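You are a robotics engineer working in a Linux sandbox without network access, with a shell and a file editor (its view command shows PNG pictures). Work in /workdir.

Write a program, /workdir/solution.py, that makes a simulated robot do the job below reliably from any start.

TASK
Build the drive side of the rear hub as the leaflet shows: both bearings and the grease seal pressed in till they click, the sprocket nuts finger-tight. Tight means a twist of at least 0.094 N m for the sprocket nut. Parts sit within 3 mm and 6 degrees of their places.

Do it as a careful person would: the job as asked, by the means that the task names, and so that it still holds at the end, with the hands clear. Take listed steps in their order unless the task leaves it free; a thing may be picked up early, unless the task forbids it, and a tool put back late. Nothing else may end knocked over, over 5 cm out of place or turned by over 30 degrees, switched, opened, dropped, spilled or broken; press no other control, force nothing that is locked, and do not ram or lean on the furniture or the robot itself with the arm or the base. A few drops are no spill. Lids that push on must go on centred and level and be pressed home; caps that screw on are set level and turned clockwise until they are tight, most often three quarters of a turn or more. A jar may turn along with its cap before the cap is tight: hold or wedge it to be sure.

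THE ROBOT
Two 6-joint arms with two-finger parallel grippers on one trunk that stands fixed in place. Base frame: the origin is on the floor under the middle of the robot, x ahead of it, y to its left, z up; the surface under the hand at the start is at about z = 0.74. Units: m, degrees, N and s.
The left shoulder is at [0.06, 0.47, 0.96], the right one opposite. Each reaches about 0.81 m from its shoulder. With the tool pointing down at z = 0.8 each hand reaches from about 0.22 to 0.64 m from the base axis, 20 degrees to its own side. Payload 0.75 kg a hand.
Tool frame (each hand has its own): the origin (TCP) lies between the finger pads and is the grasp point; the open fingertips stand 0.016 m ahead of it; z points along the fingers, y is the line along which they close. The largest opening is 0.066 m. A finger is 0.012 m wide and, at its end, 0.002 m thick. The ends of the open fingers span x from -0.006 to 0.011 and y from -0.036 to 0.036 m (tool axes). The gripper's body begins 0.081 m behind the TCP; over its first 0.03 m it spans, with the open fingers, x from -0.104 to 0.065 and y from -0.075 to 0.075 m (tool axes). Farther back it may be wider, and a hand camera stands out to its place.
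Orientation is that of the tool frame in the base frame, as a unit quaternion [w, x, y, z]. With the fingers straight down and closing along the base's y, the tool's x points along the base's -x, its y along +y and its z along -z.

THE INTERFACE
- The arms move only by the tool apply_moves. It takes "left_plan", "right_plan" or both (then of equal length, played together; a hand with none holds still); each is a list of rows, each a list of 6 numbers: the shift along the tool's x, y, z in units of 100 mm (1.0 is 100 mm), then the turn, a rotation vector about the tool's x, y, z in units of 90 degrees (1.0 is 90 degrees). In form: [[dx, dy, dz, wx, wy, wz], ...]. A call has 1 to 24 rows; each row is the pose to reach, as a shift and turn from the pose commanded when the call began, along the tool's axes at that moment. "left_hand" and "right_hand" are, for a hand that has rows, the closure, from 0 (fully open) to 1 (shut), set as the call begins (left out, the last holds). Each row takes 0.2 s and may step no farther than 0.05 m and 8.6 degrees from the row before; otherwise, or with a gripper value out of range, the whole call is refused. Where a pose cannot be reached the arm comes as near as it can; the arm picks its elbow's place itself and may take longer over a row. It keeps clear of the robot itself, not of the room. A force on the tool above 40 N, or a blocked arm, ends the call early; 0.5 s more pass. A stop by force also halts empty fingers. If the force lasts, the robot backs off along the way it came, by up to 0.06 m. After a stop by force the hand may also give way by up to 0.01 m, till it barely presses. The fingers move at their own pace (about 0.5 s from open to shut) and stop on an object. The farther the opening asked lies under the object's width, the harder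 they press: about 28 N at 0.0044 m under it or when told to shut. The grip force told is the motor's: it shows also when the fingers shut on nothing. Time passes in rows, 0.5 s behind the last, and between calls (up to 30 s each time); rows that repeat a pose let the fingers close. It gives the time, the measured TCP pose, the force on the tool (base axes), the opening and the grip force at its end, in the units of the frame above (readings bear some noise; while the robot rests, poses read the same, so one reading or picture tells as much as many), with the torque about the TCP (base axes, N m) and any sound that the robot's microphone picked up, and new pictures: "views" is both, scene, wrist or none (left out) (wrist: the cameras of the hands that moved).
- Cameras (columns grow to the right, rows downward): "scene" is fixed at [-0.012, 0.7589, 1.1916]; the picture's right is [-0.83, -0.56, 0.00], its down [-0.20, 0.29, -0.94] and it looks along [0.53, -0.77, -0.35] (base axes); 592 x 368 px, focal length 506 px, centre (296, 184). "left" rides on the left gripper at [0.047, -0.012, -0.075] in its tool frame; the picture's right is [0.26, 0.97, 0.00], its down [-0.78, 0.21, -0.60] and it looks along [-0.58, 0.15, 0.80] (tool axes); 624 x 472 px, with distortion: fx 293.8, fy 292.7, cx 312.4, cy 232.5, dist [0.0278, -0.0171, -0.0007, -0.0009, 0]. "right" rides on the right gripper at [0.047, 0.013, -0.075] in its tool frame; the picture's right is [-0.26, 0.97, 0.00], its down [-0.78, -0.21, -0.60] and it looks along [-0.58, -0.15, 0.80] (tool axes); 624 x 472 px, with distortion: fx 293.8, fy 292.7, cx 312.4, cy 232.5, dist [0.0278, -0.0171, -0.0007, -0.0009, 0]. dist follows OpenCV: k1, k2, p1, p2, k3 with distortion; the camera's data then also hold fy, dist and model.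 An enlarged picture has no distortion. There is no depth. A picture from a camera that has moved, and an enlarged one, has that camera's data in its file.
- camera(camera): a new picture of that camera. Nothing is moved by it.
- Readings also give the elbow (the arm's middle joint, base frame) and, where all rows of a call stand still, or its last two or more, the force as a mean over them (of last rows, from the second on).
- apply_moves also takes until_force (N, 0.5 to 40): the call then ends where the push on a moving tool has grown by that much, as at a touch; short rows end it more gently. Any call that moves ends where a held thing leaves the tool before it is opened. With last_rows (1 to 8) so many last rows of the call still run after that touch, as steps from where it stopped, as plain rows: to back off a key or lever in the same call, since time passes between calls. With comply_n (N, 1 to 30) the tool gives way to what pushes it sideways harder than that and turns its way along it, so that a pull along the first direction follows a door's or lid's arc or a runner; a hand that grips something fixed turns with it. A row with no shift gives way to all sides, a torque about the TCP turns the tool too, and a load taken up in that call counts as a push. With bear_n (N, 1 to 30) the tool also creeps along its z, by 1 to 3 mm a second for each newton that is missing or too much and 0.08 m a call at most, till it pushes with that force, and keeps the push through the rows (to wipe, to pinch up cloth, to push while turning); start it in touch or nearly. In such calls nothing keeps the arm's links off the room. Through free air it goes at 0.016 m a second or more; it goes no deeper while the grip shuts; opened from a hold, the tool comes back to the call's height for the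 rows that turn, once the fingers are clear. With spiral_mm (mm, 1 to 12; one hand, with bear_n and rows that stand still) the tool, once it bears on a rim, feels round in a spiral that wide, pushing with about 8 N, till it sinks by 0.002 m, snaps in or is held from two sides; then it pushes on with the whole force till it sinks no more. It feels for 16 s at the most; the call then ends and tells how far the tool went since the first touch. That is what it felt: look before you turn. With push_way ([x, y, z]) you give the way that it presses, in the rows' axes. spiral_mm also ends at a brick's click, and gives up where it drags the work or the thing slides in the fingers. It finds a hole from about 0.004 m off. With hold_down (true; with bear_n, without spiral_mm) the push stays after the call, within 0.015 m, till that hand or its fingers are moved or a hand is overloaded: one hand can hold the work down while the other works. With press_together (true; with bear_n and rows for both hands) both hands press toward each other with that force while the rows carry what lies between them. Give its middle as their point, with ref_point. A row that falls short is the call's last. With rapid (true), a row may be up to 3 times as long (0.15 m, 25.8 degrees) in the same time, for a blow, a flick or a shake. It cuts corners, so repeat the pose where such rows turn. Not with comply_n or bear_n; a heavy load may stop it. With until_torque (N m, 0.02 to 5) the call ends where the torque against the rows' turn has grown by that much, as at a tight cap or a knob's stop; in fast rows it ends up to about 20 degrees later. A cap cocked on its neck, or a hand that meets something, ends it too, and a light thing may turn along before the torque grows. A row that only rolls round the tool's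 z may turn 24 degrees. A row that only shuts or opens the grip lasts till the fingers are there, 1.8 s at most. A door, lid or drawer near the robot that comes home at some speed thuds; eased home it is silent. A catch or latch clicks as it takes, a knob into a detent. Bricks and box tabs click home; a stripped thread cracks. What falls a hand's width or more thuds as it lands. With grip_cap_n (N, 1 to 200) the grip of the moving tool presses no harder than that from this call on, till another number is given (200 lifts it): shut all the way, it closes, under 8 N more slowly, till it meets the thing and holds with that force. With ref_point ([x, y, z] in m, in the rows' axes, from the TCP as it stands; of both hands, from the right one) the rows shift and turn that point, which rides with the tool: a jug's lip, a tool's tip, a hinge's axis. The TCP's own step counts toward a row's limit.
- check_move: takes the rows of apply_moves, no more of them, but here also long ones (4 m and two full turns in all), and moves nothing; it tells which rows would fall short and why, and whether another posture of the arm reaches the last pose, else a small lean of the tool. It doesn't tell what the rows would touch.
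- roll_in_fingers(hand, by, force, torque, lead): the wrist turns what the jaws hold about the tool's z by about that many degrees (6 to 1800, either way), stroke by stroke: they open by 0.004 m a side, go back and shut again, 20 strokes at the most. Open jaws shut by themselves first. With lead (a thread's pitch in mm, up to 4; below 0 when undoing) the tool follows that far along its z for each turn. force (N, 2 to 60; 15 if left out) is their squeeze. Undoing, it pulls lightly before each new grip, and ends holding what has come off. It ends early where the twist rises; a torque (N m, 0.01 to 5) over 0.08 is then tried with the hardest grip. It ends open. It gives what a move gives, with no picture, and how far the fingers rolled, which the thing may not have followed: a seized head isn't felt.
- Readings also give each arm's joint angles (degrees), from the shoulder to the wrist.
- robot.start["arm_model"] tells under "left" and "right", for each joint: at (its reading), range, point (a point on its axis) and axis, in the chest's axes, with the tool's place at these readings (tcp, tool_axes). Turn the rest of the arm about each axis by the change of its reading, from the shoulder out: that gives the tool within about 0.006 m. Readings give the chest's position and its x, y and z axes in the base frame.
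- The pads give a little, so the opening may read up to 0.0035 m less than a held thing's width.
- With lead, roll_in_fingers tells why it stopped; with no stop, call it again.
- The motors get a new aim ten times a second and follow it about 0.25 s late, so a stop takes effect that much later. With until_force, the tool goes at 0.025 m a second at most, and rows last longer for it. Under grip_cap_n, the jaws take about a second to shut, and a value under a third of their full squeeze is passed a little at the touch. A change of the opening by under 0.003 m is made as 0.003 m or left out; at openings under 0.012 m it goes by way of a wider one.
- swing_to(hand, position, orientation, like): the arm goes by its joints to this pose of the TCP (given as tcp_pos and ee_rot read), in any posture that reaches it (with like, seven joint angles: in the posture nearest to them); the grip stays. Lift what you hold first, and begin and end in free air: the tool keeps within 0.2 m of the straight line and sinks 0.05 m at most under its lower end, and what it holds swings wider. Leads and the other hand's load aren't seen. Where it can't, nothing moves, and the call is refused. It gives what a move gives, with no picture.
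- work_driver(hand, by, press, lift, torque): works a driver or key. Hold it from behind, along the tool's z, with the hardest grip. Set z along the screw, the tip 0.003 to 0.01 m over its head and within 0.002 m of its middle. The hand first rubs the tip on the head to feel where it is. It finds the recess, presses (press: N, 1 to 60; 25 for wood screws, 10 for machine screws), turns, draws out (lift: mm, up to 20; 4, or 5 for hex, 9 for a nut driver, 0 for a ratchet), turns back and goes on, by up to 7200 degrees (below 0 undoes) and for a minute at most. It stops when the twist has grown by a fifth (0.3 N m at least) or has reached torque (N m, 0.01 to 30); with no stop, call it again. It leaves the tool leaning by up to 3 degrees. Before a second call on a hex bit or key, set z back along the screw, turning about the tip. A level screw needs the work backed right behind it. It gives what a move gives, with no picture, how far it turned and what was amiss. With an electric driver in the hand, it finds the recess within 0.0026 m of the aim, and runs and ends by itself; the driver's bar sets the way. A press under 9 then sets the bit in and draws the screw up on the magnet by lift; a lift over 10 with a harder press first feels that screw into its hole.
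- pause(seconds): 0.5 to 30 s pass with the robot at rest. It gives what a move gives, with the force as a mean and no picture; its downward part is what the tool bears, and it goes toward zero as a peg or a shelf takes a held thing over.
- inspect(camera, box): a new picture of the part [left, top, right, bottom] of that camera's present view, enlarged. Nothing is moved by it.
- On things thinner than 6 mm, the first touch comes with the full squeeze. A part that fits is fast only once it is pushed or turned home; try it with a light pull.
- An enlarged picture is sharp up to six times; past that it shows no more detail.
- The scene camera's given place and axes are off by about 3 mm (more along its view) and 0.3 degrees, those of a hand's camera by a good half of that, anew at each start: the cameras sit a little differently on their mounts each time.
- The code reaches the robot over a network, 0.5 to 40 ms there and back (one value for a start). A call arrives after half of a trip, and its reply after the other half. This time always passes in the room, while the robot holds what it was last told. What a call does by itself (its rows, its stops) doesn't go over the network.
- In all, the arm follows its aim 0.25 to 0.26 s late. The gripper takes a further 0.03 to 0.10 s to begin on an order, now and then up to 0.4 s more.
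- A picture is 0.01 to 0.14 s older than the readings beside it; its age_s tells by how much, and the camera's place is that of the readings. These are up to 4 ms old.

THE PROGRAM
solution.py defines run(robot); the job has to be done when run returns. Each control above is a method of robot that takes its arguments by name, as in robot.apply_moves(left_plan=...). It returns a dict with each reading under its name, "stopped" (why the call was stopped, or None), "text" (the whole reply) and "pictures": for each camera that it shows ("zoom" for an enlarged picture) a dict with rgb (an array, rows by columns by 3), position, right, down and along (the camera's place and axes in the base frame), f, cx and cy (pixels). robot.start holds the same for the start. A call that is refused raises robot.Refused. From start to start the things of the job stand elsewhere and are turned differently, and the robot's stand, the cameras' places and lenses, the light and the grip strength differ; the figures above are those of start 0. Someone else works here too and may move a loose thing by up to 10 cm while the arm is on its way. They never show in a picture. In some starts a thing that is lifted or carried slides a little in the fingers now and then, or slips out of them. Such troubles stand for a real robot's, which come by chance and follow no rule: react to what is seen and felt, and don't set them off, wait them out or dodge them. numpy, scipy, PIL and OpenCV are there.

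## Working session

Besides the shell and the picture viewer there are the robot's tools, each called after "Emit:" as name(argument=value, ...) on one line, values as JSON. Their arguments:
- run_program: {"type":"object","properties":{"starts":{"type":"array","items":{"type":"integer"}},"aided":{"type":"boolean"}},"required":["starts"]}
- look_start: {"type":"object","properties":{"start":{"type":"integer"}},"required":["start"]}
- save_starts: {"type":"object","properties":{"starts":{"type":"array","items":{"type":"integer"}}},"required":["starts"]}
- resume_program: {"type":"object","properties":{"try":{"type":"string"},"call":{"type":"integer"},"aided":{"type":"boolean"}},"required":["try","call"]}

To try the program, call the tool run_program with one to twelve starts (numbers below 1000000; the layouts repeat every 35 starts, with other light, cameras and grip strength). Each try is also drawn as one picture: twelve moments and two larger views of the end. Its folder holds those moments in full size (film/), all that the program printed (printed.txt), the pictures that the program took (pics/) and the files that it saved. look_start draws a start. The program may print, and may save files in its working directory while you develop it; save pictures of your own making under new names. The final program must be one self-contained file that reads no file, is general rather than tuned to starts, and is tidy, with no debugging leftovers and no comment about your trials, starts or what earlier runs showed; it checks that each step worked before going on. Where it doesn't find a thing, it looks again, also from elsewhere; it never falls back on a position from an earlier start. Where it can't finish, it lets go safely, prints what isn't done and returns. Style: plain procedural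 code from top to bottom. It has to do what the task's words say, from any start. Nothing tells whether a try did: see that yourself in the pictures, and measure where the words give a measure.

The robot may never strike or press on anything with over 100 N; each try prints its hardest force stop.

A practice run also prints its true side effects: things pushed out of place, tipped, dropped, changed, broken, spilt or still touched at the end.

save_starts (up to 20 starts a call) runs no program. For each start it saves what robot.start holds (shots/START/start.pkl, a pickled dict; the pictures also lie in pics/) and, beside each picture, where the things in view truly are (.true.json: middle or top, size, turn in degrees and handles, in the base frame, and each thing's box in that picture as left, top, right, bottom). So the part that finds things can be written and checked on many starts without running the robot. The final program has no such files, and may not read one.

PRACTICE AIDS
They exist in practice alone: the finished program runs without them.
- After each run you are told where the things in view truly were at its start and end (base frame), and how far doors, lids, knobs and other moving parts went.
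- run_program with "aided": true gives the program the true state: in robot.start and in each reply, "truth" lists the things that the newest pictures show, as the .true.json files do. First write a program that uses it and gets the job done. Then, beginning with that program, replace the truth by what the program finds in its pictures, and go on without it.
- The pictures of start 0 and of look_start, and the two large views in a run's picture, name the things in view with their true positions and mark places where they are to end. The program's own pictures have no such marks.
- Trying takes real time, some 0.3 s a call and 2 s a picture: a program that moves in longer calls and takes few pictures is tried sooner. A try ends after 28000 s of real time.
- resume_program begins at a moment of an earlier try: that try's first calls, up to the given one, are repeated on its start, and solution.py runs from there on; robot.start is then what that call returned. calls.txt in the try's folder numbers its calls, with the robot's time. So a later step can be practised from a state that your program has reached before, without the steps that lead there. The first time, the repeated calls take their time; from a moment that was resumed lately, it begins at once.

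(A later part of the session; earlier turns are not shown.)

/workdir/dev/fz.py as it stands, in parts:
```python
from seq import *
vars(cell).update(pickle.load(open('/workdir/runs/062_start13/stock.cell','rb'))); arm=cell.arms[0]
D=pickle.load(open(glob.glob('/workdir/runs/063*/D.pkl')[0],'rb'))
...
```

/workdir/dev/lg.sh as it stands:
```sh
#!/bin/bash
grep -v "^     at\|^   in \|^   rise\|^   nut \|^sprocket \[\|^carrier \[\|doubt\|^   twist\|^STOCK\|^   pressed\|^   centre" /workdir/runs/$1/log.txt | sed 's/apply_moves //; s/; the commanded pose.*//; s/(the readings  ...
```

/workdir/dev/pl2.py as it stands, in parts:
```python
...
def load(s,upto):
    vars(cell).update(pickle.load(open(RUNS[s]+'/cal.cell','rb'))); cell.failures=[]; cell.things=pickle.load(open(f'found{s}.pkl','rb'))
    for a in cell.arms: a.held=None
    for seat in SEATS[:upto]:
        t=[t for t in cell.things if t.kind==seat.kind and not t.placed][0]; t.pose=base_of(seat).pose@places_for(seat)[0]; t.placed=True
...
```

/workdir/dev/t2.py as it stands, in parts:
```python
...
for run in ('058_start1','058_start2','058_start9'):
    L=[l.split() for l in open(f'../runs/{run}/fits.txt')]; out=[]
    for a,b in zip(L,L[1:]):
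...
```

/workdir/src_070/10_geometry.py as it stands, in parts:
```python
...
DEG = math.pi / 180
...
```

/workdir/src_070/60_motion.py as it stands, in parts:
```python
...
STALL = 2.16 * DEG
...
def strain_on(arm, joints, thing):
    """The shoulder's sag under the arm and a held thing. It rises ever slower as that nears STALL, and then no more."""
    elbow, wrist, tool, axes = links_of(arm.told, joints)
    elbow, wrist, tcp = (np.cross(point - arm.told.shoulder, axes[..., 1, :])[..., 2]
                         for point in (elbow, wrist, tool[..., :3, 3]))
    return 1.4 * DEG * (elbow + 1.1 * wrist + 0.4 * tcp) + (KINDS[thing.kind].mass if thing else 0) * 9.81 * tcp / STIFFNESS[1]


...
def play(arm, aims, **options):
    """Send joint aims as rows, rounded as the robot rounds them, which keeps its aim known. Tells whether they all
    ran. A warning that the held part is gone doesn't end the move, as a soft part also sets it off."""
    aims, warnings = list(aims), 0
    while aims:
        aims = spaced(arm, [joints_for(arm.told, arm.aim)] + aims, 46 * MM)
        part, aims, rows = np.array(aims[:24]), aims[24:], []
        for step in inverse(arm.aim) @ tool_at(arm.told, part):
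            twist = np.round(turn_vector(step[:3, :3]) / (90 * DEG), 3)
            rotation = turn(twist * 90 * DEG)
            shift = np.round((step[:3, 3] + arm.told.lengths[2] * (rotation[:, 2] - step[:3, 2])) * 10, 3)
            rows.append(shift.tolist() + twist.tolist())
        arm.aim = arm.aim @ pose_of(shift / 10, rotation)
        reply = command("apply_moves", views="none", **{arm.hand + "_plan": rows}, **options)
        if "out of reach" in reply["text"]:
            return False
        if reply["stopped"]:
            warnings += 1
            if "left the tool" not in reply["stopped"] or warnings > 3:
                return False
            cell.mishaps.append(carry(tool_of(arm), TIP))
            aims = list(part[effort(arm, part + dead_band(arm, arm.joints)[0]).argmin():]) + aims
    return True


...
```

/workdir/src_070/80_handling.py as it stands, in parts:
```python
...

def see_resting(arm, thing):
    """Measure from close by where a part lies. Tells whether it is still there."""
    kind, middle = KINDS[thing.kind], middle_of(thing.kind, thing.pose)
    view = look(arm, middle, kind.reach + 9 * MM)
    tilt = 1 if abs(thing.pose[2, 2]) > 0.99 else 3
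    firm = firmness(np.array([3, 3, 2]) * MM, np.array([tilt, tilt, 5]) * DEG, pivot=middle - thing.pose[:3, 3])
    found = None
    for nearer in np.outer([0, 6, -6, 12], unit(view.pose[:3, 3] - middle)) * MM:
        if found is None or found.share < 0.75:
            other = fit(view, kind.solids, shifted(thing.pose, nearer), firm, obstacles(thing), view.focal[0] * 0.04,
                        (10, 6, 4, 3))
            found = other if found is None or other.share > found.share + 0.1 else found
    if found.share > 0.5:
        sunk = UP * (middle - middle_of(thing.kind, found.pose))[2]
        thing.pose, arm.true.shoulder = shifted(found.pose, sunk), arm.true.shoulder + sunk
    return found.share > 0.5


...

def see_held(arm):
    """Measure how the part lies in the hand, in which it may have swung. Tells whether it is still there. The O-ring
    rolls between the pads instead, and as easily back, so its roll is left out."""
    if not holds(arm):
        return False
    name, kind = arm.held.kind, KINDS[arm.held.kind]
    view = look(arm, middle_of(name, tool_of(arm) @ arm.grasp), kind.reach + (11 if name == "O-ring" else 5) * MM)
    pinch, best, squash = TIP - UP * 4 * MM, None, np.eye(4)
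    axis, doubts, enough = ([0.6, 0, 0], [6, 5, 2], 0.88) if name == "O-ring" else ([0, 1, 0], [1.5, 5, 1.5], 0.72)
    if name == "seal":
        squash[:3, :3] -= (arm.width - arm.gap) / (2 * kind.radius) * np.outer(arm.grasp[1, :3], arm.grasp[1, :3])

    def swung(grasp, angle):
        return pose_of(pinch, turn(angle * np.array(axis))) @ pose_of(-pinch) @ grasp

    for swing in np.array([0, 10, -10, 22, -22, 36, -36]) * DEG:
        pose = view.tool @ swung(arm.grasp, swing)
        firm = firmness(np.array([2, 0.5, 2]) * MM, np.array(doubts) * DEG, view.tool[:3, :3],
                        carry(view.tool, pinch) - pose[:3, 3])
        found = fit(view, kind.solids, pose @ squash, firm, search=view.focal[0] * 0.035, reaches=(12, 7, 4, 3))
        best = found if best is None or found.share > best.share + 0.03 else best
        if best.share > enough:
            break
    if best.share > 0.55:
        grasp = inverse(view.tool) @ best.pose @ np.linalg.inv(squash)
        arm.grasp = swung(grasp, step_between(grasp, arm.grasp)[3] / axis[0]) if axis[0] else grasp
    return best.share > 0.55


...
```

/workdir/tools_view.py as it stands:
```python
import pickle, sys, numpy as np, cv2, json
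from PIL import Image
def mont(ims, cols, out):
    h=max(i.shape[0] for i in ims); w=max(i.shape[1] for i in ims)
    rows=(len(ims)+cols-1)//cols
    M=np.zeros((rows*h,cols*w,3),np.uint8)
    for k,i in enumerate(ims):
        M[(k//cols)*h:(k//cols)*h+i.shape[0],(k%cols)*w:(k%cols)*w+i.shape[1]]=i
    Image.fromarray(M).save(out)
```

```bash
cd /workdir; dev/lg.sh 070_start25 160 | tail -60; dev/lg.sh 070_start23 160| grep -B3 -A3 FORCE | head -50; dev/lg.sh 070_start31 160| grep -B3 -A6 FORCE; grep "     at" runs/070_start31/log.txt
```

```text
== tube left [80 135 0] t 0 -> [0 0 26] t 0 cost 0.6 3.7
 seen tube 0.96 165 [-0 0.5 2.2 0.3 0 0 ]
DONE tube call 167 f8
== hub bearing left [-34 146 0] t 0 -> [0 0 74] t 0 cost 0.5 1.8
 seen hub bearing 0.99 358 [0.1 0 1.6 0.1 0.3 0 ]
 !! 207 heard: snap
 seen hub bearing 1.0 363 [0.1 0 0.4 -0.2 -0.7 -0 ]
DONE hub bearing call 212 f18
== rubber left [-89 208 0] t 0 -> [0 44 61] t 0 cost 0.3 2.2
 seen rubber 0.94 355 [-1.1 0.2 1 0.1 0.2 0.1]
DONE rubber call 236 f25
== rubber left [9 211 0] t 0 -> [-44 0 61] t 0 cost 0.3 2.5
 seen rubber 0.91 404 [-0.6 -0.1 0.9 -0.1 0.1 0.4]
DONE rubber call 262 f32
== rubber left [-161 101 0] t 0 -> [45 -0 79] t 22 cost 0.7 5.5
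 seen rubber 0.91 354 [-1.3 0.7 1.1 0.2 -0 -1.3]
DONE rubber call 297 f40
== free rubber [131 173 6] None ('left', ([0.2, 1 , 0 ]), ([-20., 71., 44., -18., 28., -151]))
 refound ['rubber [134, 179, 5] t20 0.94'] call 322 f41
== free rubber [134 179 5] None ('left', ([0.5, 0.9, 0 ]), ([-25., 70., 45., 23., 29., 147]))
 refound ['rubber [139, 188, 4] t17 0.89'] call 336 f42
== free rubber [139 188 4] None ('left', ([-0.2, -1 , 0 ]), ([-16., 71., 44., -36., 30., -110]))
 refound ['rubber [140, 189, 4] t16 0.93'] call 349 f43
== free rubber [140 189 4] None ('left', ([0.2, 1 , 0 ]), ([-24., 71., 43., 25., 30., 122]))
 refound ['rubber [140, 199, 1] t0 0.92'] call 362 f44
== free rubber [140 199 1] None ('left', ([0.2, -1 , 0 ]), ([-16., 73., 42., -17., 28., -151]))
 refound ['rubber [143, 170, 1] t0 0.90'] call 377 f45
== free rubber [143 170 1] None ('left', ([0.2, -1 , 0 ]), ([-17., 75., 38., -25., 28., -143]))
 refound ['rubber [148, 140, 1] t0 0.90'] call 390 f46
== free rubber [148 140 1] None ('left', ([-0.2, -1 , 0 ]), ([-19., 78., 34., -27., 27., -142]))
 refound ['rubber [144, 113, 1] t0 0.91'] call 404 f47
== free rubber [144 113 1] None ('left', ([0.2, 1 , 0 ]), ([-22., 79., 33., -22., 24., -150]))
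 refound ['rubber [148, 144, 1] t0 0.93'] call 419 f48
== free rubber [148 144 1] None ('left', ([-0.2, 1 , 0 ]), ([-25., 78., 34., 22., 27., 152]))
 refound ['rubber [152, 174, 1] t0 0.95'] call 432 f49
== free rubber [152 174 1] None ('left', ([-0.2, 1 , 0 ]), ([-23., 76., 37., 29., 27., 142]))
 refound ['rubber [158, 188, 1] t0 0.92'] call 445 f50
== free rubber [158 188 1] ('left', (0.053894954109831694, 0.0)) ('left', ([-0.5, -0.9, 0 ]), ([-16., 77., 35., -17., 28., -138]))
 refound ['rubber [146, 168, 1] t0 0.90'] call 458 f51
== free rubber [146 168 1] ('left', (0.05540427649456063, 0.0)) ('left', ([0.2, 1 , 0 ]), ([-24., 76., 38., 33., 28., 114]))
 refound ['rubber [152, 192, 1] t0 0.94'] call 471 f52
== free rubber [152 192 1] ('left', (0.056147049418963146, 0.0)) ('left', ([-0.2, 1 , 0 ]), ([-19., 75., 37., 6., 28., 150]))
 refound ['rubber [149, 213, 1] t0 0.97'] call 482 f53
== free rubber [149 213 1] ('left', (0.05762243712489912, 0.0)) ('left', ([0.2, 1 , 0 ]), ([-17., 73., 40., 6., 28., 150]))
 refound ['rubber [155, 237, 1] t0 0.97'] call 495 f54
== free rubber [155 237 1] ('left', (0.05326623079635176, 0.0)) ('left', ([-0.2, 1 , 0 ]), ([-13., 73., 40., -15., 29., -151]))
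 refound ['rubber [160, 247, 1] t0 0.97'] call 509 f55
== free rubber [160 247 1] ('left', (0.052783257377778475, 0.0)) ('left', ([0.2, 1 , 0 ]), ([-17., 74., 41., 24., 28., 148]))
 refound ['rubber [167, 271, 1] t0 0.98'] call 523 f56
FAILED rubber call 523 f56
Not done: rubber, O-ring, sleeve, carrier, carrier bearing, seal, collar, sprocket, nut, nut, nut, nut
 SET DOWN FAILED 0.0
 refound ['carrier [-17, -154, 20] t0 0.97'] call 439 f116
== carrier left [-17 -154 0] t 0 -> [0 0 69] t 0 cost 9.8 1.5
 !! 452 (left hand): FORCE 40 N 
 !! 455 (left hand): FORCE 40 N 
 !! 457 (left hand): FORCE 40 N 
 !! 459 (left hand): FORCE 40 N 
 !! 461 (left hand): FORCE 40 N 
 SET DOWN FAILED 53.1
 !! 463 (left hand): FORCE 40 N 
 !! 465 (left hand): FORCE 40 N 
 !! 467 (left hand): FORCE 40 N 
 !! 471 (left hand): FORCE 40 N 
 refound ['carrier [2, -133, 25] t7 0.87'] call 485 f119
== carrier right [1 -131 5] t 7 -> [-26 -156 0] t 0 cost 0.7 0.3
 refound ['carrier [-25, -155, 20] t0 0.96'] call 511 f122
DONE carrier call 713 f100
== carrier bearing right [81 -314 0] t 0 -> [0 0 89] t 0 cost 0.5 2.7
 seen carrier bearing 0.95 369 [0.1 -0.3 1.7 0.1 -0.1 0 ]
 !! 756 (right hand): FORCE 42 N 
 seen carrier bearing 0.95 416 [-0 0.1 0.5 0.6 -0.1 -0 ]
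DONE carrier bearing call 762 f111
== seal right [-202 -266 -4] t 16 -> [0 0 101] t 0 cost 0.2 1.6
 seen seal 1.0 333 [0.1 -0 1.6 0.7 0.1 -0 ]
 !! 802 heard: snap
 seen seal 1.0 336 [0 -0.1 0.6 0.4 -0.1 0 ]
     at ['follow', 'press', 'push_home', 'fit_part', 'fit_part', 'run'] right [0.5704, -0.0515, 0.865] [42.8, 50.6, 0.0, 52.9, -15.6, 47.7, -146.9] [-0.8, -1.6, 0.1] 0.0234
```

```bash
cd /workdir; cat src/75_planning.py src/45_parts.py
```

```text
# ---------------------------------------------------------------- choosing an arm, a grip and places to regrip

TIP = np.array([2.5, 0, 16]) * MM
TOES = TIP + np.array([[-6, 0, 0], [6, 0, 0]]) * MM
SLACK = 8 * MM
REGRIP = 5.0


def pinches(width, toes, bites=(6,), middle=(0, 0), across=90, tilts=range(-60, 61, 3), cost=0.0, frame=ORIGIN):
    """Grips as (tool pose in the part's frame, width, cost). The jaws close along the bearing `across`, their
    lowest corner is at a height in `toes`, and their tips reach `bites` past the middle; the first of each is best."""
    grips = []
    for tilt, roll, toe, bite in itertools.product(tilts, (0, 180), toes, bites):
        axes = spin(2, (across - 90) * DEG) @ spin(1, (180 - tilt) * DEG) @ spin(2, roll * DEG)
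        anchor = TIP - UP * bite * MM
        place = np.r_[np.array(middle) * MM, toe * MM - ((TOES - anchor) @ axes[2]).min()]
        grips.append((frame @ pose_of(place - axes @ anchor, axes), width * MM,
                      cost + 0.5 * toes.index(toe) + 0.5 * bites.index(bite)))
    return grips


def upside_down(kind):
    return pose_of(UP * KINDS[kind].height, np.diag([-1.0, 1, -1]))


def grips_for(kind):
    level, steep = range(0, 61, 3), range(0, 91, 3)
    if kind == "tube":
        return pinches(19.5, (32, 17), (6, 3.5), tilts=steep)
    if kind in ("hub bearing", "carrier bearing"):
        return pinches(2 * KINDS[kind].radius / MM, (4.8,), (6.5,), tilts=level)
    if kind == "seal":
        return pinches(40, (2.8,), (6.5,), tilts=level) + pinches(7.6, (1.5,), (3,), (0, 16.2), tilts=level, cost=6)
    if kind == "collar":
        return pinches(24, (9.5, 3), (6, 3.5), tilts=steep)
    if kind == "O-ring":
        rolled = [pose_of(np.array([-25, 0, 1.5]) * MM, spin(1, -roll * DEG)) for roll in (20, 25, 30, 35)]
        return (pinches(4, (1,), (3,), middle=(0, 25), tilts=range(-45, 46, 3), cost=1)
                + sum((pinches(4, (-0.6,), (0,), across=0, tilts=[0], frame=frame) for frame in rolled), []))
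    if kind == "sleeve":
        return (pinches(16.6, (4.2,), (6, 3), tilts=steep)
                + pinches(23, (8,), (3,), tilts=steep, cost=1, frame=upside_down(kind)))
    if kind == "nut":
        return pinches(13, (2.6,), (2.5, 5), tilts=steep) + sum((
            pinches(15, (2.2,), (2.5, 1), across=0, tilts=steep, cost=2, frame=frame)
            for frame in (ORIGIN, upside_down(kind))), [])
    if kind == "carrier":
        return sum((pinches(53.8, (24,), (7,), across=across, tilts=level) for across in range(0, 90, 10)), [])
    if kind == "sprocket":
        return sum((pinches(44.5, (toe,), (6.5,), 50 * heading(across * DEG)[:2], across, cost=cost)
                    for toe, tooth, cost in ((-2, 0, 0), (1.5, 0.5, 6)) for across in (np.arange(17) + tooth) * 360 / 34), [])
    on_end = pose_of(np.array([-13.55, 0, 10.5]) * MM, spin(1, 90 * DEG))
    return sum((pinches(27.5, (11, 3), middle=(0.2, side * 8), across=0)
                + pinches(34.3, (13,), middle=(0, side * 23.4), cost=5)
                + pinches(19, (13,), middle=(0, side * 11), across=0, cost=1, frame=on_end)
                + pinches(27.5, (11,), middle=(-0.2, side * 8), across=0, cost=1, frame=upside_down(kind))
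                for side in (-1, 1)), [])


def prepare_grips():
    for name in set(KINDS) - {"hub", "driver"}:
        kind = KINDS[name]
        kind.grips, kind.widths, kind.costs = map(np.array, zip(*grips_for(name)))
        count = kind.folds or 24
        turns = [pose_of(rotation=spin(2, k * 2 * math.pi / count)) for k in range(count)]
        kind.turns = np.array(turns + [upside_down(name) @ each for each in turns if kind.flips])


def posture_cost(arm, tools, widths):
    """How awkward each tool pose is for an arm, more so if one like it has failed; infinite if it is out of reach
    or down on the table."""
    cost = np.full(tools.shape[:-2], np.inf)
    fair = tools[..., 2, 2] < -0.4
    tools, widths = tools[fair], np.broadcast_to(widths, fair.shape)[fair]
    joints = joints_for(arm.true, tools)
    toes = np.vstack([TOES, TOES]) + np.multiply.outer(widths / 2 + SLACK / 2 + 2 * MM, np.outer([1, 1, -1, -1], [0, 1, 0]))
    toes = toes @ np.swapaxes(tools[:, :3, :3], 1, 2) + tools[:, None, :3, 3]
    body = (tools[:, 2, :3] @ BODY_BALLS[:, :3].T + tools[:, 2, 3:] - BODY_BALLS[:, 3]).min(1)
    margin = joint_margin(joints)
    good = (margin > 4 * DEG) & (body > TABLE + 2 * MM) & ((toes[..., 2] - floor_under(toes, 1 * MM)).min(1) > 0.8 * MM)
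    sight = tools[:, 2, :3] @ unit(TIP - arm.mount[:3, 3])
    awkward = (1.5 * (1 - tools[:, 2, 2] ** 2) + 5 * np.maximum(0, 0.68 + tools[:, 2, 2]) + 4 * tools[:, 2, 1] ** 2
               + 1.5 * (1 - sight ** 2) + 6 * np.maximum(0, 0.5 + sight)
               + np.maximum(0, 1 - margin / (14 * DEG)) + 3 * np.maximum(0, 1 - (joints[:, 2] - 16 * DEG) / (36 * DEG)) ** 2)
    for failed in cell.failures:
        alike = (tools[:, :3, :3] * failed[:3, :3]).sum((1, 2)) > 2.85
        awkward += 1.5 * (alike & (np.linalg.norm(tools[:, :3, 3] - failed[:3, 3], axis=1) < 20 * MM))
    cost[fair] = np.where(good, awkward, np.inf)
    return cost


def site_of(thing, pose, drop=0.0, toll=0.0, place=None, climb=55 * MM):
    """A pose in which a part can rest, with the cost of each arm, turn of the part and grip there. It is come to from
    `climb` above, and may be let go up to `drop` above it. A site on the work has its `place` there. A strained
    shoulder can't lift, and with a stretched elbow its friction reads as a force that stops the arm."""
    kind = KINDS[thing.kind]
    tools = pose @ kind.turns[:, None] @ kind.grips
    cost = np.stack([posture_cost(arm, tools, kind.widths) for arm in cell.arms])
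    for arm, costs in zip(cell.arms, cost):
        joints = joints_for(arm.true, tools[np.isfinite(costs)])
        strain = strain_on(arm, joints, thing) / STALL
        costs[np.isfinite(costs)] += ((2000 if place is None else 30) * np.maximum(0, strain - 0.87) ** 2
                                      + 60 * np.maximum(0, strain / np.sin(joints[:, 2]) - 1.35) ** 2)
    return SimpleNamespace(pose=pose, drop=drop, place=place, climb=climb, cost=cost + toll, checked=np.isinf(cost),
                           rise=np.zeros(cost.shape, np.float32))


def way_up(tool):
    """The way in which open jaws leave a part: as near to upward as their faces allow."""
    return unit(UP - tool[..., :3, 1] * tool[..., 2:3, 1])


def check_site(thing, site, side, turns, grips):
    """Find out how low the open hand can go there, and raise the costs by how tight it is."""
    kind, arm = KINDS[thing.kind], cell.arms[side]
    held, balls = kind.turns[turns] @ kind.grips[grips], hand_cloud(kind.widths[grips] + SLACK)
    roomy = balls + np.multiply.outer(np.minimum(0.12 * (TIP[2] - balls[..., 2]), 10 * MM), [0, 0, 0, 1])
    others = obstacles(thing)

    def room(which, rise, cloud, bodies, floor=True):
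        moved = site.pose @ held[which]
        moved[:, :3, 3] += (UP if site.drop else way_up(moved)) * np.reshape(rise, (-1, 1))
        joints = joints_for(arm.true, moved)
        return np.where(joint_margin(joints) > 2 * DEG, room_for(arm, joints, cloud[which], bodies, 3 * MM, floor), -1)

    rise = np.full(len(held), np.inf)
    left = np.flatnonzero(room(slice(None), 0, balls, [(kind.solids, site.pose)]) > 0.8 * MM)
    for height in np.arange(0, site.drop + 0.1 * MM, 2 * MM):
        if len(left):
            clear = room(left, height, balls, others) > 1.2 * MM
            rise[left[clear]], left = height, left[~clear]
    extra, fair = rise * 100, np.flatnonzero(np.isfinite(rise))
    for height in (9 * MM, 20 * MM, 35 * MM, 55 * MM, site.climb):
        if len(fair):
            clear = room(fair, np.maximum(height, rise[fair] + min(height, 35 * MM)), balls, others) > 1.2 * MM
            extra[fair[~clear]], fair = np.inf, fair[clear]
    if len(fair):
        extra[fair] += 0.3 * np.maximum(0, 3 - room(fair, rise[fair], roomy, others, floor=False) / MM)
    site.cost[side, turns, grips] += extra
    site.rise[side, turns, grips], site.checked[side, turns, grips] = rise, True


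def cheapest_way(thing, start, goals, relays):
    """The moves (arm's side, grip, site from, site to) that bring a part to one of its goals, and their cost."""
    kind, sites = KINDS[thing.kind], [start] + relays + goals
    least = np.array([site.cost.min(1) for site in sites]) + kind.costs / 2
    while True:
        to_go = [np.where(np.arange(len(sites)) > len(relays), 0.0, np.inf)]
        for _ in range(4 if relays else 1):
            onward = (least + to_go[-1][:, None, None]).min(0)
            to_go.append(np.minimum(to_go[-1], (least + onward).min((1, 2)) + REGRIP))
        if np.isinf(to_go[-1][0]):
            return [], np.inf
        moves, here, sure = [], 0, True
        for rest in to_go[-2::-1]:
            if here <= len(relays):
                totals = least[here] + least + rest[:, None, None]
                there, side, grip = np.unravel_index(totals.argmin(), totals.shape)
                moves.append((side, grip, sites[here], sites[there]))
                for end, other in ((here, there), (there, here)):
                    site = sites[end]
                    hope = np.where(site.checked[side], np.inf, site.cost[side] + least[other, side] + kind.costs / 2)
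                    if np.isfinite(hope[site.cost[side, :, grip].argmin(), grip]):
                        best = np.argsort(hope, axis=None)[:min(40, np.isfinite(hope).sum())]
                        check_site(thing, site, side, *np.unravel_index(best, hope.shape))
                        least[end], sure = site.cost.min(1) + kind.costs / 2, False
                here = there
        if sure:
            return moves, to_go[-1][0]


def can_spare(arm, tools, spare):
    """Which tool poses an arm would still reach if they turned out so much farther and lower."""
    farther = tools.copy()
    farther[:, :3, 3] += spare * (unit(tools[:, :3, 3] - arm.true.shoulder) - UP / 2)
    return joint_margin(joints_for(arm.true, farther)) > 2 * DEG


def easiest_of(thing, tools, gaps, tolls, most, spare=0.0):
    """The arm and the number of the least awkward of some tool poses that the hand can come down to, with some reach
    to spare; or None."""
    costs = np.array([posture_cost(arm, tools, gaps) + tolls + 0.7 * arm.parked for arm in cell.arms])
    costs[~np.array([can_spare(arm, tools, spare) for arm in cell.arms])] = np.inf
    order = np.argsort(costs, axis=None)[:min(most, np.isfinite(costs).sum())]
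    for side, k in np.array(np.unravel_index(order, costs.shape)).T:
        arm, balls = cell.arms[side], hand_cloud(np.broadcast_to(gaps, len(tools))[k])
        path = joints_for(arm.true, np.array([shifted(tools[k], UP * rise * MM) for rise in (0.5, 12, 25, 45)]))
        if joint_margin(path).min() > 0 and room_for(arm, path, balls, obstacles(thing), 3 * MM).min() > 0.8 * MM:
            return arm, k
    return None


def rested(kind, rotation, spot):
    """The pose of a part that is turned so and touches the tray or the table with its middle over a spot."""
    pose = pose_of(np.r_[spot[:2], 0], rotation) @ pose_of(-UP * kind.height / 2)
    points = carry(pose, kind.skin)
    return shifted(pose, -UP * (points[:, 2] - floor_under(points)).min())


def free_spots(thing, count):
    """Places on the tray with room for a part, far from each other and best near to both arms. The thin sprocket may
    hang over the edge, where the fingers get past its underside."""
    kind = KINDS[thing.kind]
    inset = 13 * MM if thing.kind == "sprocket" else min(kind.reach + 8 * MM, 44 * MM)
    (x0, y0), (x1, y1) = SLAB[0].corners.min(0) + inset, SLAB[0].corners.max(0) - inset
    spots = np.stack(np.meshgrid(np.arange(x0, x1, 10 * MM), np.arange(y0, y1, 10 * MM), [0.0]), -1).reshape(-1, 3)
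    column = np.array([3, 12, 21, 50])[:, None] * MM * UP
    room = np.full(len(spots), 0.1)
    for solids, pose in obstacles(thing):
        for solid in solids:
            near = np.linalg.norm(spots - carry(pose, solid.points).mean(0), axis=1) < 0.25
            points = carry(inverse(pose), (spots[near, None] + column).reshape(-1, 3))
            room[near] = np.minimum(room[near], distance_to(solid, points).reshape(-1, len(column)).min(1))
    room -= kind.radius
    farthest = np.max([np.linalg.norm(spots - arm.true.shoulder, axis=1) for arm in cell.arms], 0)
    worth, chosen = np.where(room > 5 * MM, 3 * np.minimum(room, 30 * MM) - farthest, -np.inf), []
    while len(chosen) < count and np.isfinite(worth.max()):
        chosen.append(spots[worth.argmax()])
        worth[np.linalg.norm(spots - chosen[-1], axis=1) < 45 * MM] = -np.inf
    return chosen


def tray_sites(thing, fall):
    """Sites on free spots of the tray for a part that is tipped over by so many degrees."""
    kind, on_side = KINDS[thing.kind], fall % 180 != 0
    yaws = range(0, 360, 30) if on_side else range(0, 360 // kind.folds, 20) if kind.folds else [0]
    return [site_of(thing, rested(kind, spin(2, yaw * DEG) @ lying(thing.kind, fall), spot), toll=1.0 * on_side)
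            for spot in free_spots(thing, 5 if on_side else 10) for yaw in yaws]


def falls_of(thing):
    """The lies that a part has gone through, from upright to its present one."""
    falls, cosine = (0,) + FALLS.get(thing.kind, ()), np.clip(thing.pose[2, 2], -1, 1)
    tilt = math.acos(abs(cosine) if KINDS[thing.kind].flips else cosine) / DEG
    return falls[:1 + np.abs(np.abs(falls) - tilt).argmin()]


def way_out(thing):
    """The shortest level shift that takes a part out from under any loose one that hangs over it."""
    points, ways = carry(thing.pose, KINDS[thing.kind].skin), spin(2, np.arange(0, 360, 20) * DEG)[:, :, 0]
    loose = obstacles(thing, *[other for other in cell.things if other.placed])[1:]

    def room(shifts, bodies):
        return clearance(points + shifts[:, None], np.zeros(len(points)), bodies, 3 * MM)

    for length in np.arange(0, 61, 4) * MM:
        above = np.min([room(ways * length + UP * rise * MM, loose) for rise in (4, 8, 12, 18)], 0)
        if above.max() > (2.5 if length else -0.5) * MM:
            return ways[above.argmax()] * length
        ways = ways[room(ways * (length + 4 * MM), obstacles(thing)) > -0.5 * MM]
        if not len(ways):
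            break
    return np.zeros(3)


# ---------------------------------------------------------------- the hub, its tray and the parts

HUB = [lathe([(0, 50), (6, 50), (6, 127.5), (4.5, 129), (0, 129)]),
       lathe([(10.3, 19.5), (75, 19.5), (75, 22.5), (62.5, 22.5), (62.5, 53), (75, 53), (75, 56), (65, 56), (65, 83.3),
              (64.3, 84), (60.1, 84), (58.9, 82.8), (58.9, 61), (29, 61), (29, 79), (28, 80), (23, 80), (23, 85.4),
              (22.3, 86.1), (19.7, 86.1), (18.7, 85.1), (18.7, 74), (11.3, 74), (10.3, 73)]),
       prism(rectangle(-95, 95, -85, 85), 0, 9.7, spacing=4.1)]
HUB += [prism(rectangle(27, 61, -3.05, 3.05, (45 + 90 * k) * DEG), 61, 81, spacing=2.3, bevel=1.5) for k in range(4)]
SLAB = [prism(rectangle(-189.8, 119.8, -389.9, 389.9), -9, 0, spacing=3.1)]
TRAY = [prism(rectangle(-189.8, 119.8, y, y + 11.5), 0, 19.3, spacing=3.1) for y in (378.4, -389.9)]
TRAY += [lathe([(0, 0), (25.5, 0), (25.5, 14.2), (22.5, 14.2), (22.5, 16), (0, 16)], 70, 300)]
PROPS = [lathe([(31, 0), (48, 0), (48, 9.8), (31, 9.8)], -107, -270)]
TABLE = -9 * MM
TABLE_EDGE = -232 * MM
STUDS = [50 * heading(k * 90 * DEG)[:2] for k in range(4)]
RUBBER_HALF = np.array([(-13.55, 3.6), (14, 3.6), (11.9, 15.9), (7.4, 27.1), (0, 37.9), (-13.55, 24.8)])
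TEETH = [(radius * heading((k + share) * 2 * math.pi / 34))[:2] for k in range(34)
         for share, radius in ((-0.08, 72.2), (0.08, 72.2), (0.3, 65.5), (0.5, 64.5), (0.7, 65.5))]


def bearing_solids(inner, outer, shield):
    return [lathe([(inner + 0.7, 0), (shield[0], 0), (shield[1], 0), (outer - 0.8, 0), (outer, 0.8), (outer, 11.2),
                   (outer - 0.8, 12), (shield[1], 12), (shield[0], 12), (inner + 0.7, 12), (inner, 11.3), (inner, 0.7)])]


def kind_of(solids, mass, spots=((0, 0),), top=None, folds=0, flips=False):
    """`spots` are places on a part's top for a fingertip to push on, and `folds` is the number of turns about its
    axis that leave it the same, 0 for a round one."""
    points = np.vstack([solid.points for solid in solids])
    skin = points[np.unique(np.round(points / (2.5 * MM)), axis=0, return_index=True)[1]]
    height, radius = points[:, 2].max(), np.hypot(*points.T[:2]).max()
    return SimpleNamespace(solids=solids, mass=mass, folds=folds, flips=flips, skin=skin, height=height, radius=radius,
                           reach=math.hypot(radius, height / 2),
                           spots=np.c_[np.array(spots) * MM, np.full(len(spots), top * MM if top else height)])


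KINDS = {
    "hub": kind_of(HUB, 1.0, folds=1),
    "tube": kind_of([lathe(ring_profile(6.2, 9.75, 0, 46.5, 1, 0.8))], 0.06, polygon(8.3, 12), flips=True),
    "hub bearing": kind_of(bearing_solids(6.15, 18.5, (9, 15.65)), 0.06, polygon(14, 12), flips=True),
    "rubber": kind_of([prism(RUBBER_HALF, 1.1, 20, 1.4, 1.15),
                       prism(RUBBER_HALF[::-1] * [1, -1], 1.1, 20, 1.4, 1.15),
                       prism(rectangle(-12.2, 12.6, -3.6, 3.6), 0, 4.6)], 0.03,
                      [(x, side * y) for x, y in ((-8, 11), (7, 10), (-8, 22), (2, 25)) for side in (-1, 1)], folds=1),
    "O-ring": kind_of([cord_ring(25, 1.5)], 0.002, polygon(25.5, 16), flips=True),
    "sleeve": kind_of([lathe([(6.65, 0), (11.2, 0), (11.5, 0.3), (11.5, 2.5), (8.3, 2.5), (8.3, 13.7), (7.5, 14.5),
                              (6.65, 14.5), (6.25, 14.1), (6.25, 0.4)])], 0.015, polygon(7.6, 12)),
    "carrier": kind_of([lathe([(16, 17.3), (62.5, 17.3), (62.5, 20.6), (61.5, 21.6), (26.9, 21.6), (26.9, 38.2),
                               (26.4, 38.7), (20.2, 38.7), (20.2, 19.7), (16, 19.7)])]
                       + [lathe([(0, 21.6), (3.8, 21.6), (3.8, 39.2), (3, 40), (0, 40)], *stud) for stud in STUDS]
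                       + [prism(rectangle(32, 57, -3, 3, k * 90 * DEG), 0, 17.3, spacing=4) for k in range(4)], 0.25,
                       polygon(50, 8, 22.5 * DEG), 21.6, folds=4),
    "carrier bearing": kind_of(bearing_solids(8.55, 20, (11.2, 17.35)), 0.065, polygon(14.5, 12), flips=True),
    "seal": kind_of([lathe(ring_profile(12.4, 20, 0, 7.7, 1.2, 0.4))], 0.008, polygon(16.5, 12), flips=True),
    "collar": kind_of([lathe(ring_profile(6.2, 12, 0, 20, 1, 1))], 0.05, polygon(9.3, 12), flips=True),
    "sprocket": kind_of([prism(TEETH, 0, 5.9, spacing=3.7, holes=[polygon(27.7, 40)] + [
        polygon(4.4, 12, middle=stud) for stud in STUDS] + [
        polygon(11.3, 24, middle=49 * heading((45 + k * 90) * DEG)[:2]) for k in range(4)])], 0.45,
                        polygon(58, 8, 20 * DEG), folds=2),
    "nut": kind_of([lathe([(4.3, 0), (8.15, 0), (8.15, 1.2), (4.3, 1.2)]),
                    prism(polygon(7.5, 6), 1.2, 10, 0.9, holes=[polygon(4.3, 20)])], 0.008, folds=6),
    "driver": kind_of([lathe([(0, 0), (18, 0), (18, 51), (21, 51), (21, 60), (19, 62), (0, 62)])], 0.08),
}
# A nut's thin flange doesn't keep it from lying level on one of its flats.
KINDS["nut"].skin = KINDS["nut"].skin[np.hypot(*KINDS["nut"].skin.T[:2]) < 7.6 * MM]


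def middle_of(kind, pose):
    return carry(pose, UP * KINDS[kind].height / 2)


def obstacles(*ignored):
    return [(TRAY + PROPS, ORIGIN)] + [(KINDS[thing.kind].solids, thing.pose) for thing in cell.things
                                       if not any(thing is other for other in ignored)]


def floor_under(points, margin=0.0):
    """The height of the tray or the table under each point."""
    corners = SLAB[0].corners
    inside = (points[..., :2] > corners.min(0) - margin) & (points[..., :2] < corners.max(0) + margin)
    return np.where(inside.all(-1), 0.0, TABLE)
```

```bash
cd /workdir/dev; export OMP_NUM_THREADS=1; cat > t_heavy.py <<'EOF'
from dv import *
import re
rows=[]
for d in sorted(glob.glob('/workdir/runs/06[5-8]_*')+glob.glob('/workdir/runs/070_*')):
    if not os.path.exists(d+'/fits.txt') or not os.path.exists(d+'/stock.cell'): continue
    C=pickle.load(open(d+'/stock.cell','rb'))
    L=open(d+'/log.txt').read().splitlines()
    moves=[]
    for l in L:
        if l.startswith('==') or l.startswith('DONE'): moves.append([l,0])
        elif 'passed its limit' in l and moves: moves[-1][1]+=1
    F=[l.split() for l in open(d+'/fits.txt')]
    F=[[x for x in f if not re.fullmatch(r'c\d+',x)] for f in F]
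    for kind in ('carrier','sprocket'):
        mv=[m for m in moves if re.match(f'== {kind} (left|right)',m[0])]
        picks=[]
        for a,b in zip(F,F[1:]):
            if a[1]=='see_resting' and a[2]==kind and a[3]=='share' and b[1]=='see_held' and b[2]==kind: picks.append(b[0])
        mv=[m for m in mv]
        if len(mv)!=len(picks): print('   (mismatch)',d[-11:],kind,len(mv),len(picks)); 
        for m,p in zip(mv,picks):
            v=pickle.load(open(f'{d}/v{p[1:]}.pkl','rb')); arm=[a for a in C['arms'] if a.hand==v['hand']][0]
            j=v['joints']; s=strain_on(arm,j,SimpleNamespace(kind=kind))/STALL
            rows.append((kind,s,f"{d[-11:]} {v['hand'][0]} sh {j[1]/DEG:.0f} el {j[2]/DEG:.0f} strain {s:.2f} s/sin {s/math.sin(j[2]):.2f} stops {m[1]} | "+re.sub(r'[\s.]+(?=[\s\]])','',m[0])[3:].split('tilt')[0][len(kind):]))
for r in sorted(rows):
    if r[1]>0.84 or 'stops 0' not in r[2]: print(r[0][:4],r[2])
print(len(rows))
EOF
python3 t_heavy.py; sed -n '/DONE sleeve/,/DONE carrier /p' ../runs/070_start23/log.txt | sed 's/apply_moves //; s/; the commanded pose.*//; s/(the readings are from after the stop)//; s/the force on the tool passed its limit at/FORCE/; s/  */ /g; s/\. / /g; s/\.\]/]/g; s/\[ /[/g' | grep -v '!!.*FORCE' | cut -c1-200
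```

```text
   (mismatch) 068_start52 sprocket 2 1
   (mismatch) 070_start22 carrier 16 4
   (mismatch) 070_start24 sprocket 2 1
carr 070_start26 r sh 56 el 64 strain 0.85 s/sin 0.94 stops 0 |  right [ 60 -189 0] t 0 -> [ 0 0 69] t 0 cost 0.6 0.8 
carr 070_start31 r sh 60 el 56 strain 0.85 s/sin 1.03 stops 0 |  right [ 43 -204 0] t 0 -> [ 0 0 69] t 0 cost 0.5 0.8 
carr 068_start37 l sh 59 el 51 strain 0.86 s/sin 1.10 stops 0 |  left [-145 -135 0] t 0 -> [ 0 0 69] t 0 cost 0.2 0.2 
carr 068_start37 r sh 58 el 57 strain 0.86 s/sin 1.03 stops 0 |  right [ 60 -225 0] t 0 -> [-146 -136 0] t 0 cost 0.3 0.3 
carr 070_start23 r sh 58 el 59 strain 0.87 s/sin 1.02 stops 0 |  right [ 45 -185 0] t 0 -> [ -26 -156 0] t 0 cost 0.5 0.5 
carr 070_start23 r sh 59 el 55 strain 0.87 s/sin 1.06 stops 0 |  right [ 1 -131 5] t 7 -> [ -26 -156 0] t 0 cost 0.7 0.3 
carr 068_start44 r sh 66 el 55 strain 0.87 s/sin 1.06 stops 3 |  right [ 44 -185 0] t 0 -> [ 0 0 69] t 0 cost 2.6 4.3 
carr 070_start24 r sh 60 el 56 strain 0.87 s/sin 1.05 stops 0 |  right [ 45 -186 0] t 0 -> [ -26 -156 0] t 0 cost 0.6 0.5 
carr 068_start40 r sh 62 el 56 strain 0.88 s/sin 1.05 stops 0 |  right [ 64 -193 0] t 0 -> [ 0 0 69] t 0 cost 1.1 1.2 
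carr 068_start48 l sh 61 el 57 strain 0.88 s/sin 1.05 stops 0 |  left [ 45 -185 0] t 0 -> [ 0 0 69] t 0 cost 0.8 0.7 
carr 068_start52 r sh 66 el 57 strain 0.88 s/sin 1.05 stops 9 |  right [ 45 -185 0] t 0 -> [ 0 0 69] t 0 cost 3.1 4.4 
carr 068_start38 r sh 68 el 53 strain 0.89 s/sin 1.12 stops 0 |  right [ 48 -166 0] t 0 -> [ 0 0 69] t 0 cost 3.5 4.0 
carr 070_start22 r sh 62 el 55 strain 0.89 s/sin 1.09 stops 0 |  right [ 45 -185 0] t 0 -> [ 24 -176 0] t 0 cost 3.1 1.9 
carr 070_start28 r sh 64 el 54 strain 0.90 s/sin 1.11 stops 0 |  right [ 46 -186 0] t 0 -> [-146 -136 0] t 0 cost 4.0 0.9 
carr 070_start23 l sh 65 el 56 strain 0.91 s/sin 1.09 stops 0 |  left [ -25 -155 0] t 0 -> [ 0 0 69] t 0 cost 7.1 1.8 
carr 070_start23 l sh 66 el 56 strain 0.91 s/sin 1.10 stops 0 |  left [ -25 -156 0] t 0 -> [ 0 0 69] t 0 cost 7.2 3.3 
carr 068_start42 l sh 65 el 52 strain 0.91 s/sin 1.16 stops 0 |  left [ -23 -157 0] t 0 -> [ 0 0 69] t 0 cost 5.3 1.1 
carr 070_start24 l sh 69 el 51 strain 0.92 s/sin 1.19 stops 0 |  left [ -23 -157 0] t 0 -> [ 0 0 69] t 0 cost 7.8 2.1 
carr 070_start22 l sh 70 el 50 strain 0.92 s/sin 1.20 stops 8 |  left [ 27 -175 0] t 0 -> [ 0 0 69] t 0 cost 9.3 1.8 
carr 070_start22 l sh 70 el 45 strain 0.92 s/sin 1.31 stops 5 |  left [ 27 -151 0] t 0 -> [ 0 0 69] t 0 cost 10.7 0.9 
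carr 070_start23 l sh 73 el 45 strain 0.93 s/sin 1.32 stops 9 |  left [ -17 -154 0] t 0 -> [ 0 0 69] t 0 cost 9.8 1.5 
carr 068_start42 r sh 71 el 44 strain 0.94 s/sin 1.36 stops 2 |  right [ 38 -186 0] t 0 -> [ -26 -156 0] t 0 cost 11.6 3.8 
carr 068_start42 r sh 72 el 42 strain 0.95 s/sin 1.42 stops 6 |  right [ 45 -185 0] t 0 -> [ -26 -156 0] t 0 cost 13.9 3.8 
carr 070_start22 r sh 73 el 43 strain 0.96 s/sin 1.41 stops 7 |  right [ 26 -62 51] t 63 -> [ 24 -176 0] t 0 cost 23.1 4.2 
spro 070_start28 l sh 49 el 76 strain 0.84 s/sin 0.87 stops 0 |  left [-175 -134 0] t 0 -> [-0 0 91] t 0 cost 0.2 2.4 
spro 068_start42 r sh 57 el 66 strain 0.87 s/sin 0.95 stops 0 |  right [-108 -270 10] t 0 -> [-177 -137 0] t 0 cost 0.6 0.9 
spro 068_start42 l sh 50 el 75 strain 0.87 s/sin 0.90 stops 0 |  left [-177 -135 0] t 0 -> [ 0 -0 91] t 0 cost 0.2 2.6 
spro 068_start52 r sh 63 el 56 strain 0.88 s/sin 1.06 stops 0 |  right [-107 -270 10] t 0 -> [-0 -0 91] t 0 cost 0.9 5.0 
spro 068_start48 l sh 54 el 79 strain 0.90 s/sin 0.92 stops 0 |  left [-107 -270 10] t 0 -> [ 0 1 91] t 0 cost 4.0 3.3 
56
DONE sleeve sim 616 real 1406 call 388 f111
== carrier right [45 -185 0] t 0 -> [-26 -156 0] t 0 cost 0.5 0.5 tilt 33 33 w 53.8 rise 0
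 refound ['carrier [-25, -155, 20] t0 0.97'] sim 649 real 1434 call 414 f114
== carrier left [-25 -155 0] t 0 -> [0 0 69] t 0 cost 7.1 1.8 tilt 54 54 w 53.8 rise 0
 !! 427 stopped in row 9 (left hand): the held thing left the tool
 SET DOWN FAILED 0.0
 refound ['carrier [-17, -154, 20] t0 0.97'] sim 703 real 1468 call 439 f116
== carrier left [-17 -154 0] t 0 -> [0 0 69] t 0 cost 9.8 1.5 tilt 51 51 w 53.8 rise 0
 at ['follow', 'slide', 'pick_up', 'move_part', 'fit_part', 'fit_part'] left [0.4989, -0.0561, 0.7901] [58.7, 61.4, 0.0, 56.0, -61.7, 35.5, -100.7] [2.3, -2.3, -2.5] 0.0533
 at ['follow', 'travel', 'set_down', 'move_part', 'fit_part', 'fit_part'] left [0.5001, -0.053, 0.7936] [58.7, 61.2, 0.0, 55.2, -59.7, 37.4, -104.4] [1.6, -3.5, -0.7] 0.0533
 at ['follow', 'slide', 'travel', 'set_down', 'move_part', 'fit_part'] left [0.4997, -0.0514, 0.7934] [58.8, 61.1, 0.0, 55.4, -59.7, 37.7, -105.9] [2.1, -2.9, -1.5] 0.0533
 at ['follow', 'travel', 'set_down', 'move_part', 'fit_part', 'fit_part'] left [0.5007, -0.0478, 0.7988] [58.8, 60.9, 0.0, 54.4, -57.7, 40.1, -110.3] [1.1, -1.0, -0.1] 0.0533
 at ['follow', 'slide', 'travel', 'set_down', 'move_part', 'fit_part'] left [0.5005, -0.0454, 0.7986] [58.8, 60.7, 0.0, 54.7, -57.6, 40.5, -112.2] [0.5, -2.4, -0.8] 0.0531
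 SET DOWN FAILED 53.1
 at ['follow', 'travel', 'put_on_tray', 'put_away', 'fit_part', 'fit_part'] left [0.5074, -0.0457, 0.8219] [58.9, 60.7, 0.0, 50.1, -54.9, 45.6, -118.7] [2.7, -5.2, -0.7] 0.0531
 at ['follow', 'slide', 'travel', 'put_on_tray', 'put_away', 'fit_part'] left [0.5073, -0.0433, 0.822] [58.9, 60.6, 0.0, 50.3, -54.9, 46.2, -120.6] [4.0, -6.4, -1.8] 0.0531
 at ['follow', 'travel', 'put_on_tray', 'put_away', 'fit_part', 'fit_part'] left [0.5162, -0.0453, 0.8643] [59.0, 60.8, 0.0, 41.9, -51.2, 53.8, -129.8] [2.1, -5.2, -1.2] 0.0531
 at ['follow', 'slide', 'put_on_tray', 'put_away', 'fit_part', 'fit_part'] left [0.5182, -0.0428, 0.8738] [59.0, 60.7, 0.0, 40.4, -51.4, 55.7, -132.9] [1.9, -2.8, -0.8] 0.0531
 refound ['carrier [2, -133, 25] t7 0.87'] sim 764 real 1523 call 485 f119
== carrier right [1 -131 5] t 7 -> [-26 -156 0] t 0 cost 0.7 0.3 tilt 29 27 w 53.8 rise 0
 refound ['carrier [-25, -155, 20] t0 0.96'] sim 799 real 1555 call 511 f122
== carrier left [-25 -156 0] t 0 -> [0 0 69] t 0 cost 7.2 3.3 tilt 54 54 w 53.8 rise 0
 in [-0.6 -0 -1.9] [-1 1.6 -6.6] 6.0
 rise -0.1 -1.5
 seen carrier 0.88 872 [-0.4 0.3 0.4 0.1 0.1 -0.1]
DONE carrier sim 856 real 1607 call 550 f130
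```

```bash
cd /workdir/dev; export OMP_NUM_THREADS=1; cat off.py | head -30; cat pl13.py; ls -d ../runs/*/stock.cell | sed 's/..\/runs\///; s/\/stock.cell//' | tr '\n' ' '
```

```text
from seq import *
from dv import *
import json,glob,os,re
def load_cell(run,name):
    vars(cell).update(pickle.load(open(f'/workdir/runs/{run}/{name}.cell','rb'))); cell.failures=[]
def off_view(path,hand=None):
    p=json.load(open(path+'.json')); p['rgb']=np.asarray(Image.open(path+'.png').convert('RGB')); v=view_of(p)
    hand=hand or path.split('_')[-1]; arm=cell.arms[HANDS.index(hand)]
    v.arm,v.gap,v.joints=arm,.066,joints_for(arm.told,v.pose@inverse(arm.told_mount)); place_view(v); mask_fingers(v,v.tool,.066); return v
def wide(run):
    return sorted([f[:-4] for f in glob.glob(f'/workdir/runs/{run}/pics/*.png') if re.search(r'_(left|right)\.png',f)],key=lambda f:int(os.path.basename(f).split('_')[0]))
def ground_centre(v): return on_level(v,v.centre+[0,-85],0.0)[0]
from off import *
import time
prepare_grips()
for s,c,kind in ((44,'s12','nut'),(53,'s12','nut'),(45,'s1','rubber')):
    load_cell(f'068_start{s}',c); th=max([t for t in cell.things if t.kind==kind],key=lambda t:t.pose[0,3]); t=time.time()
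    f=plan_fetch(th); t1=time.time(); d=plan_drag(th)
    print(s,r1(middle_of(kind,th.pose)),f and (f[0].hand,f[3:],np.round(joints_for(f[0].true,th.pose@f[2])/DEG)),round(t1-t),'|',d and (d[0].hand,np.round(d[3],1),np.round(joints_for(d[0].true,d[1])/DEG),r1(room_for(d[0],joints_for(d[0].true,d[1])[None],hand_cloud(0.),obstacles(th),.03,False))),round(time.time()-t1),flush=True)
058_start1 058_start13 058_start2 058_start3 058_start4 058_start9 062_start0 062_start1 062_start12 062_start13 062_start17 062_start18 062_start2 062_start4 062_start5 062_start7 068_start37 068_start38 068_start40 068_start41 068_start42 068_start44 068_start45 068_start46 068_start48 068_start52 068_start53 068_start54 069_start37 069_start38 069_start40 069_start41 069_start42 069_start44 069_start45 069_start46 069_start48 069_start52 069_start53 069_start54 070_start20 070_start21 070_start22 070_start23 070_start24 070_start25 070_start26 070_start27 070_start28 070_start29 070_start30 070_start31 
```

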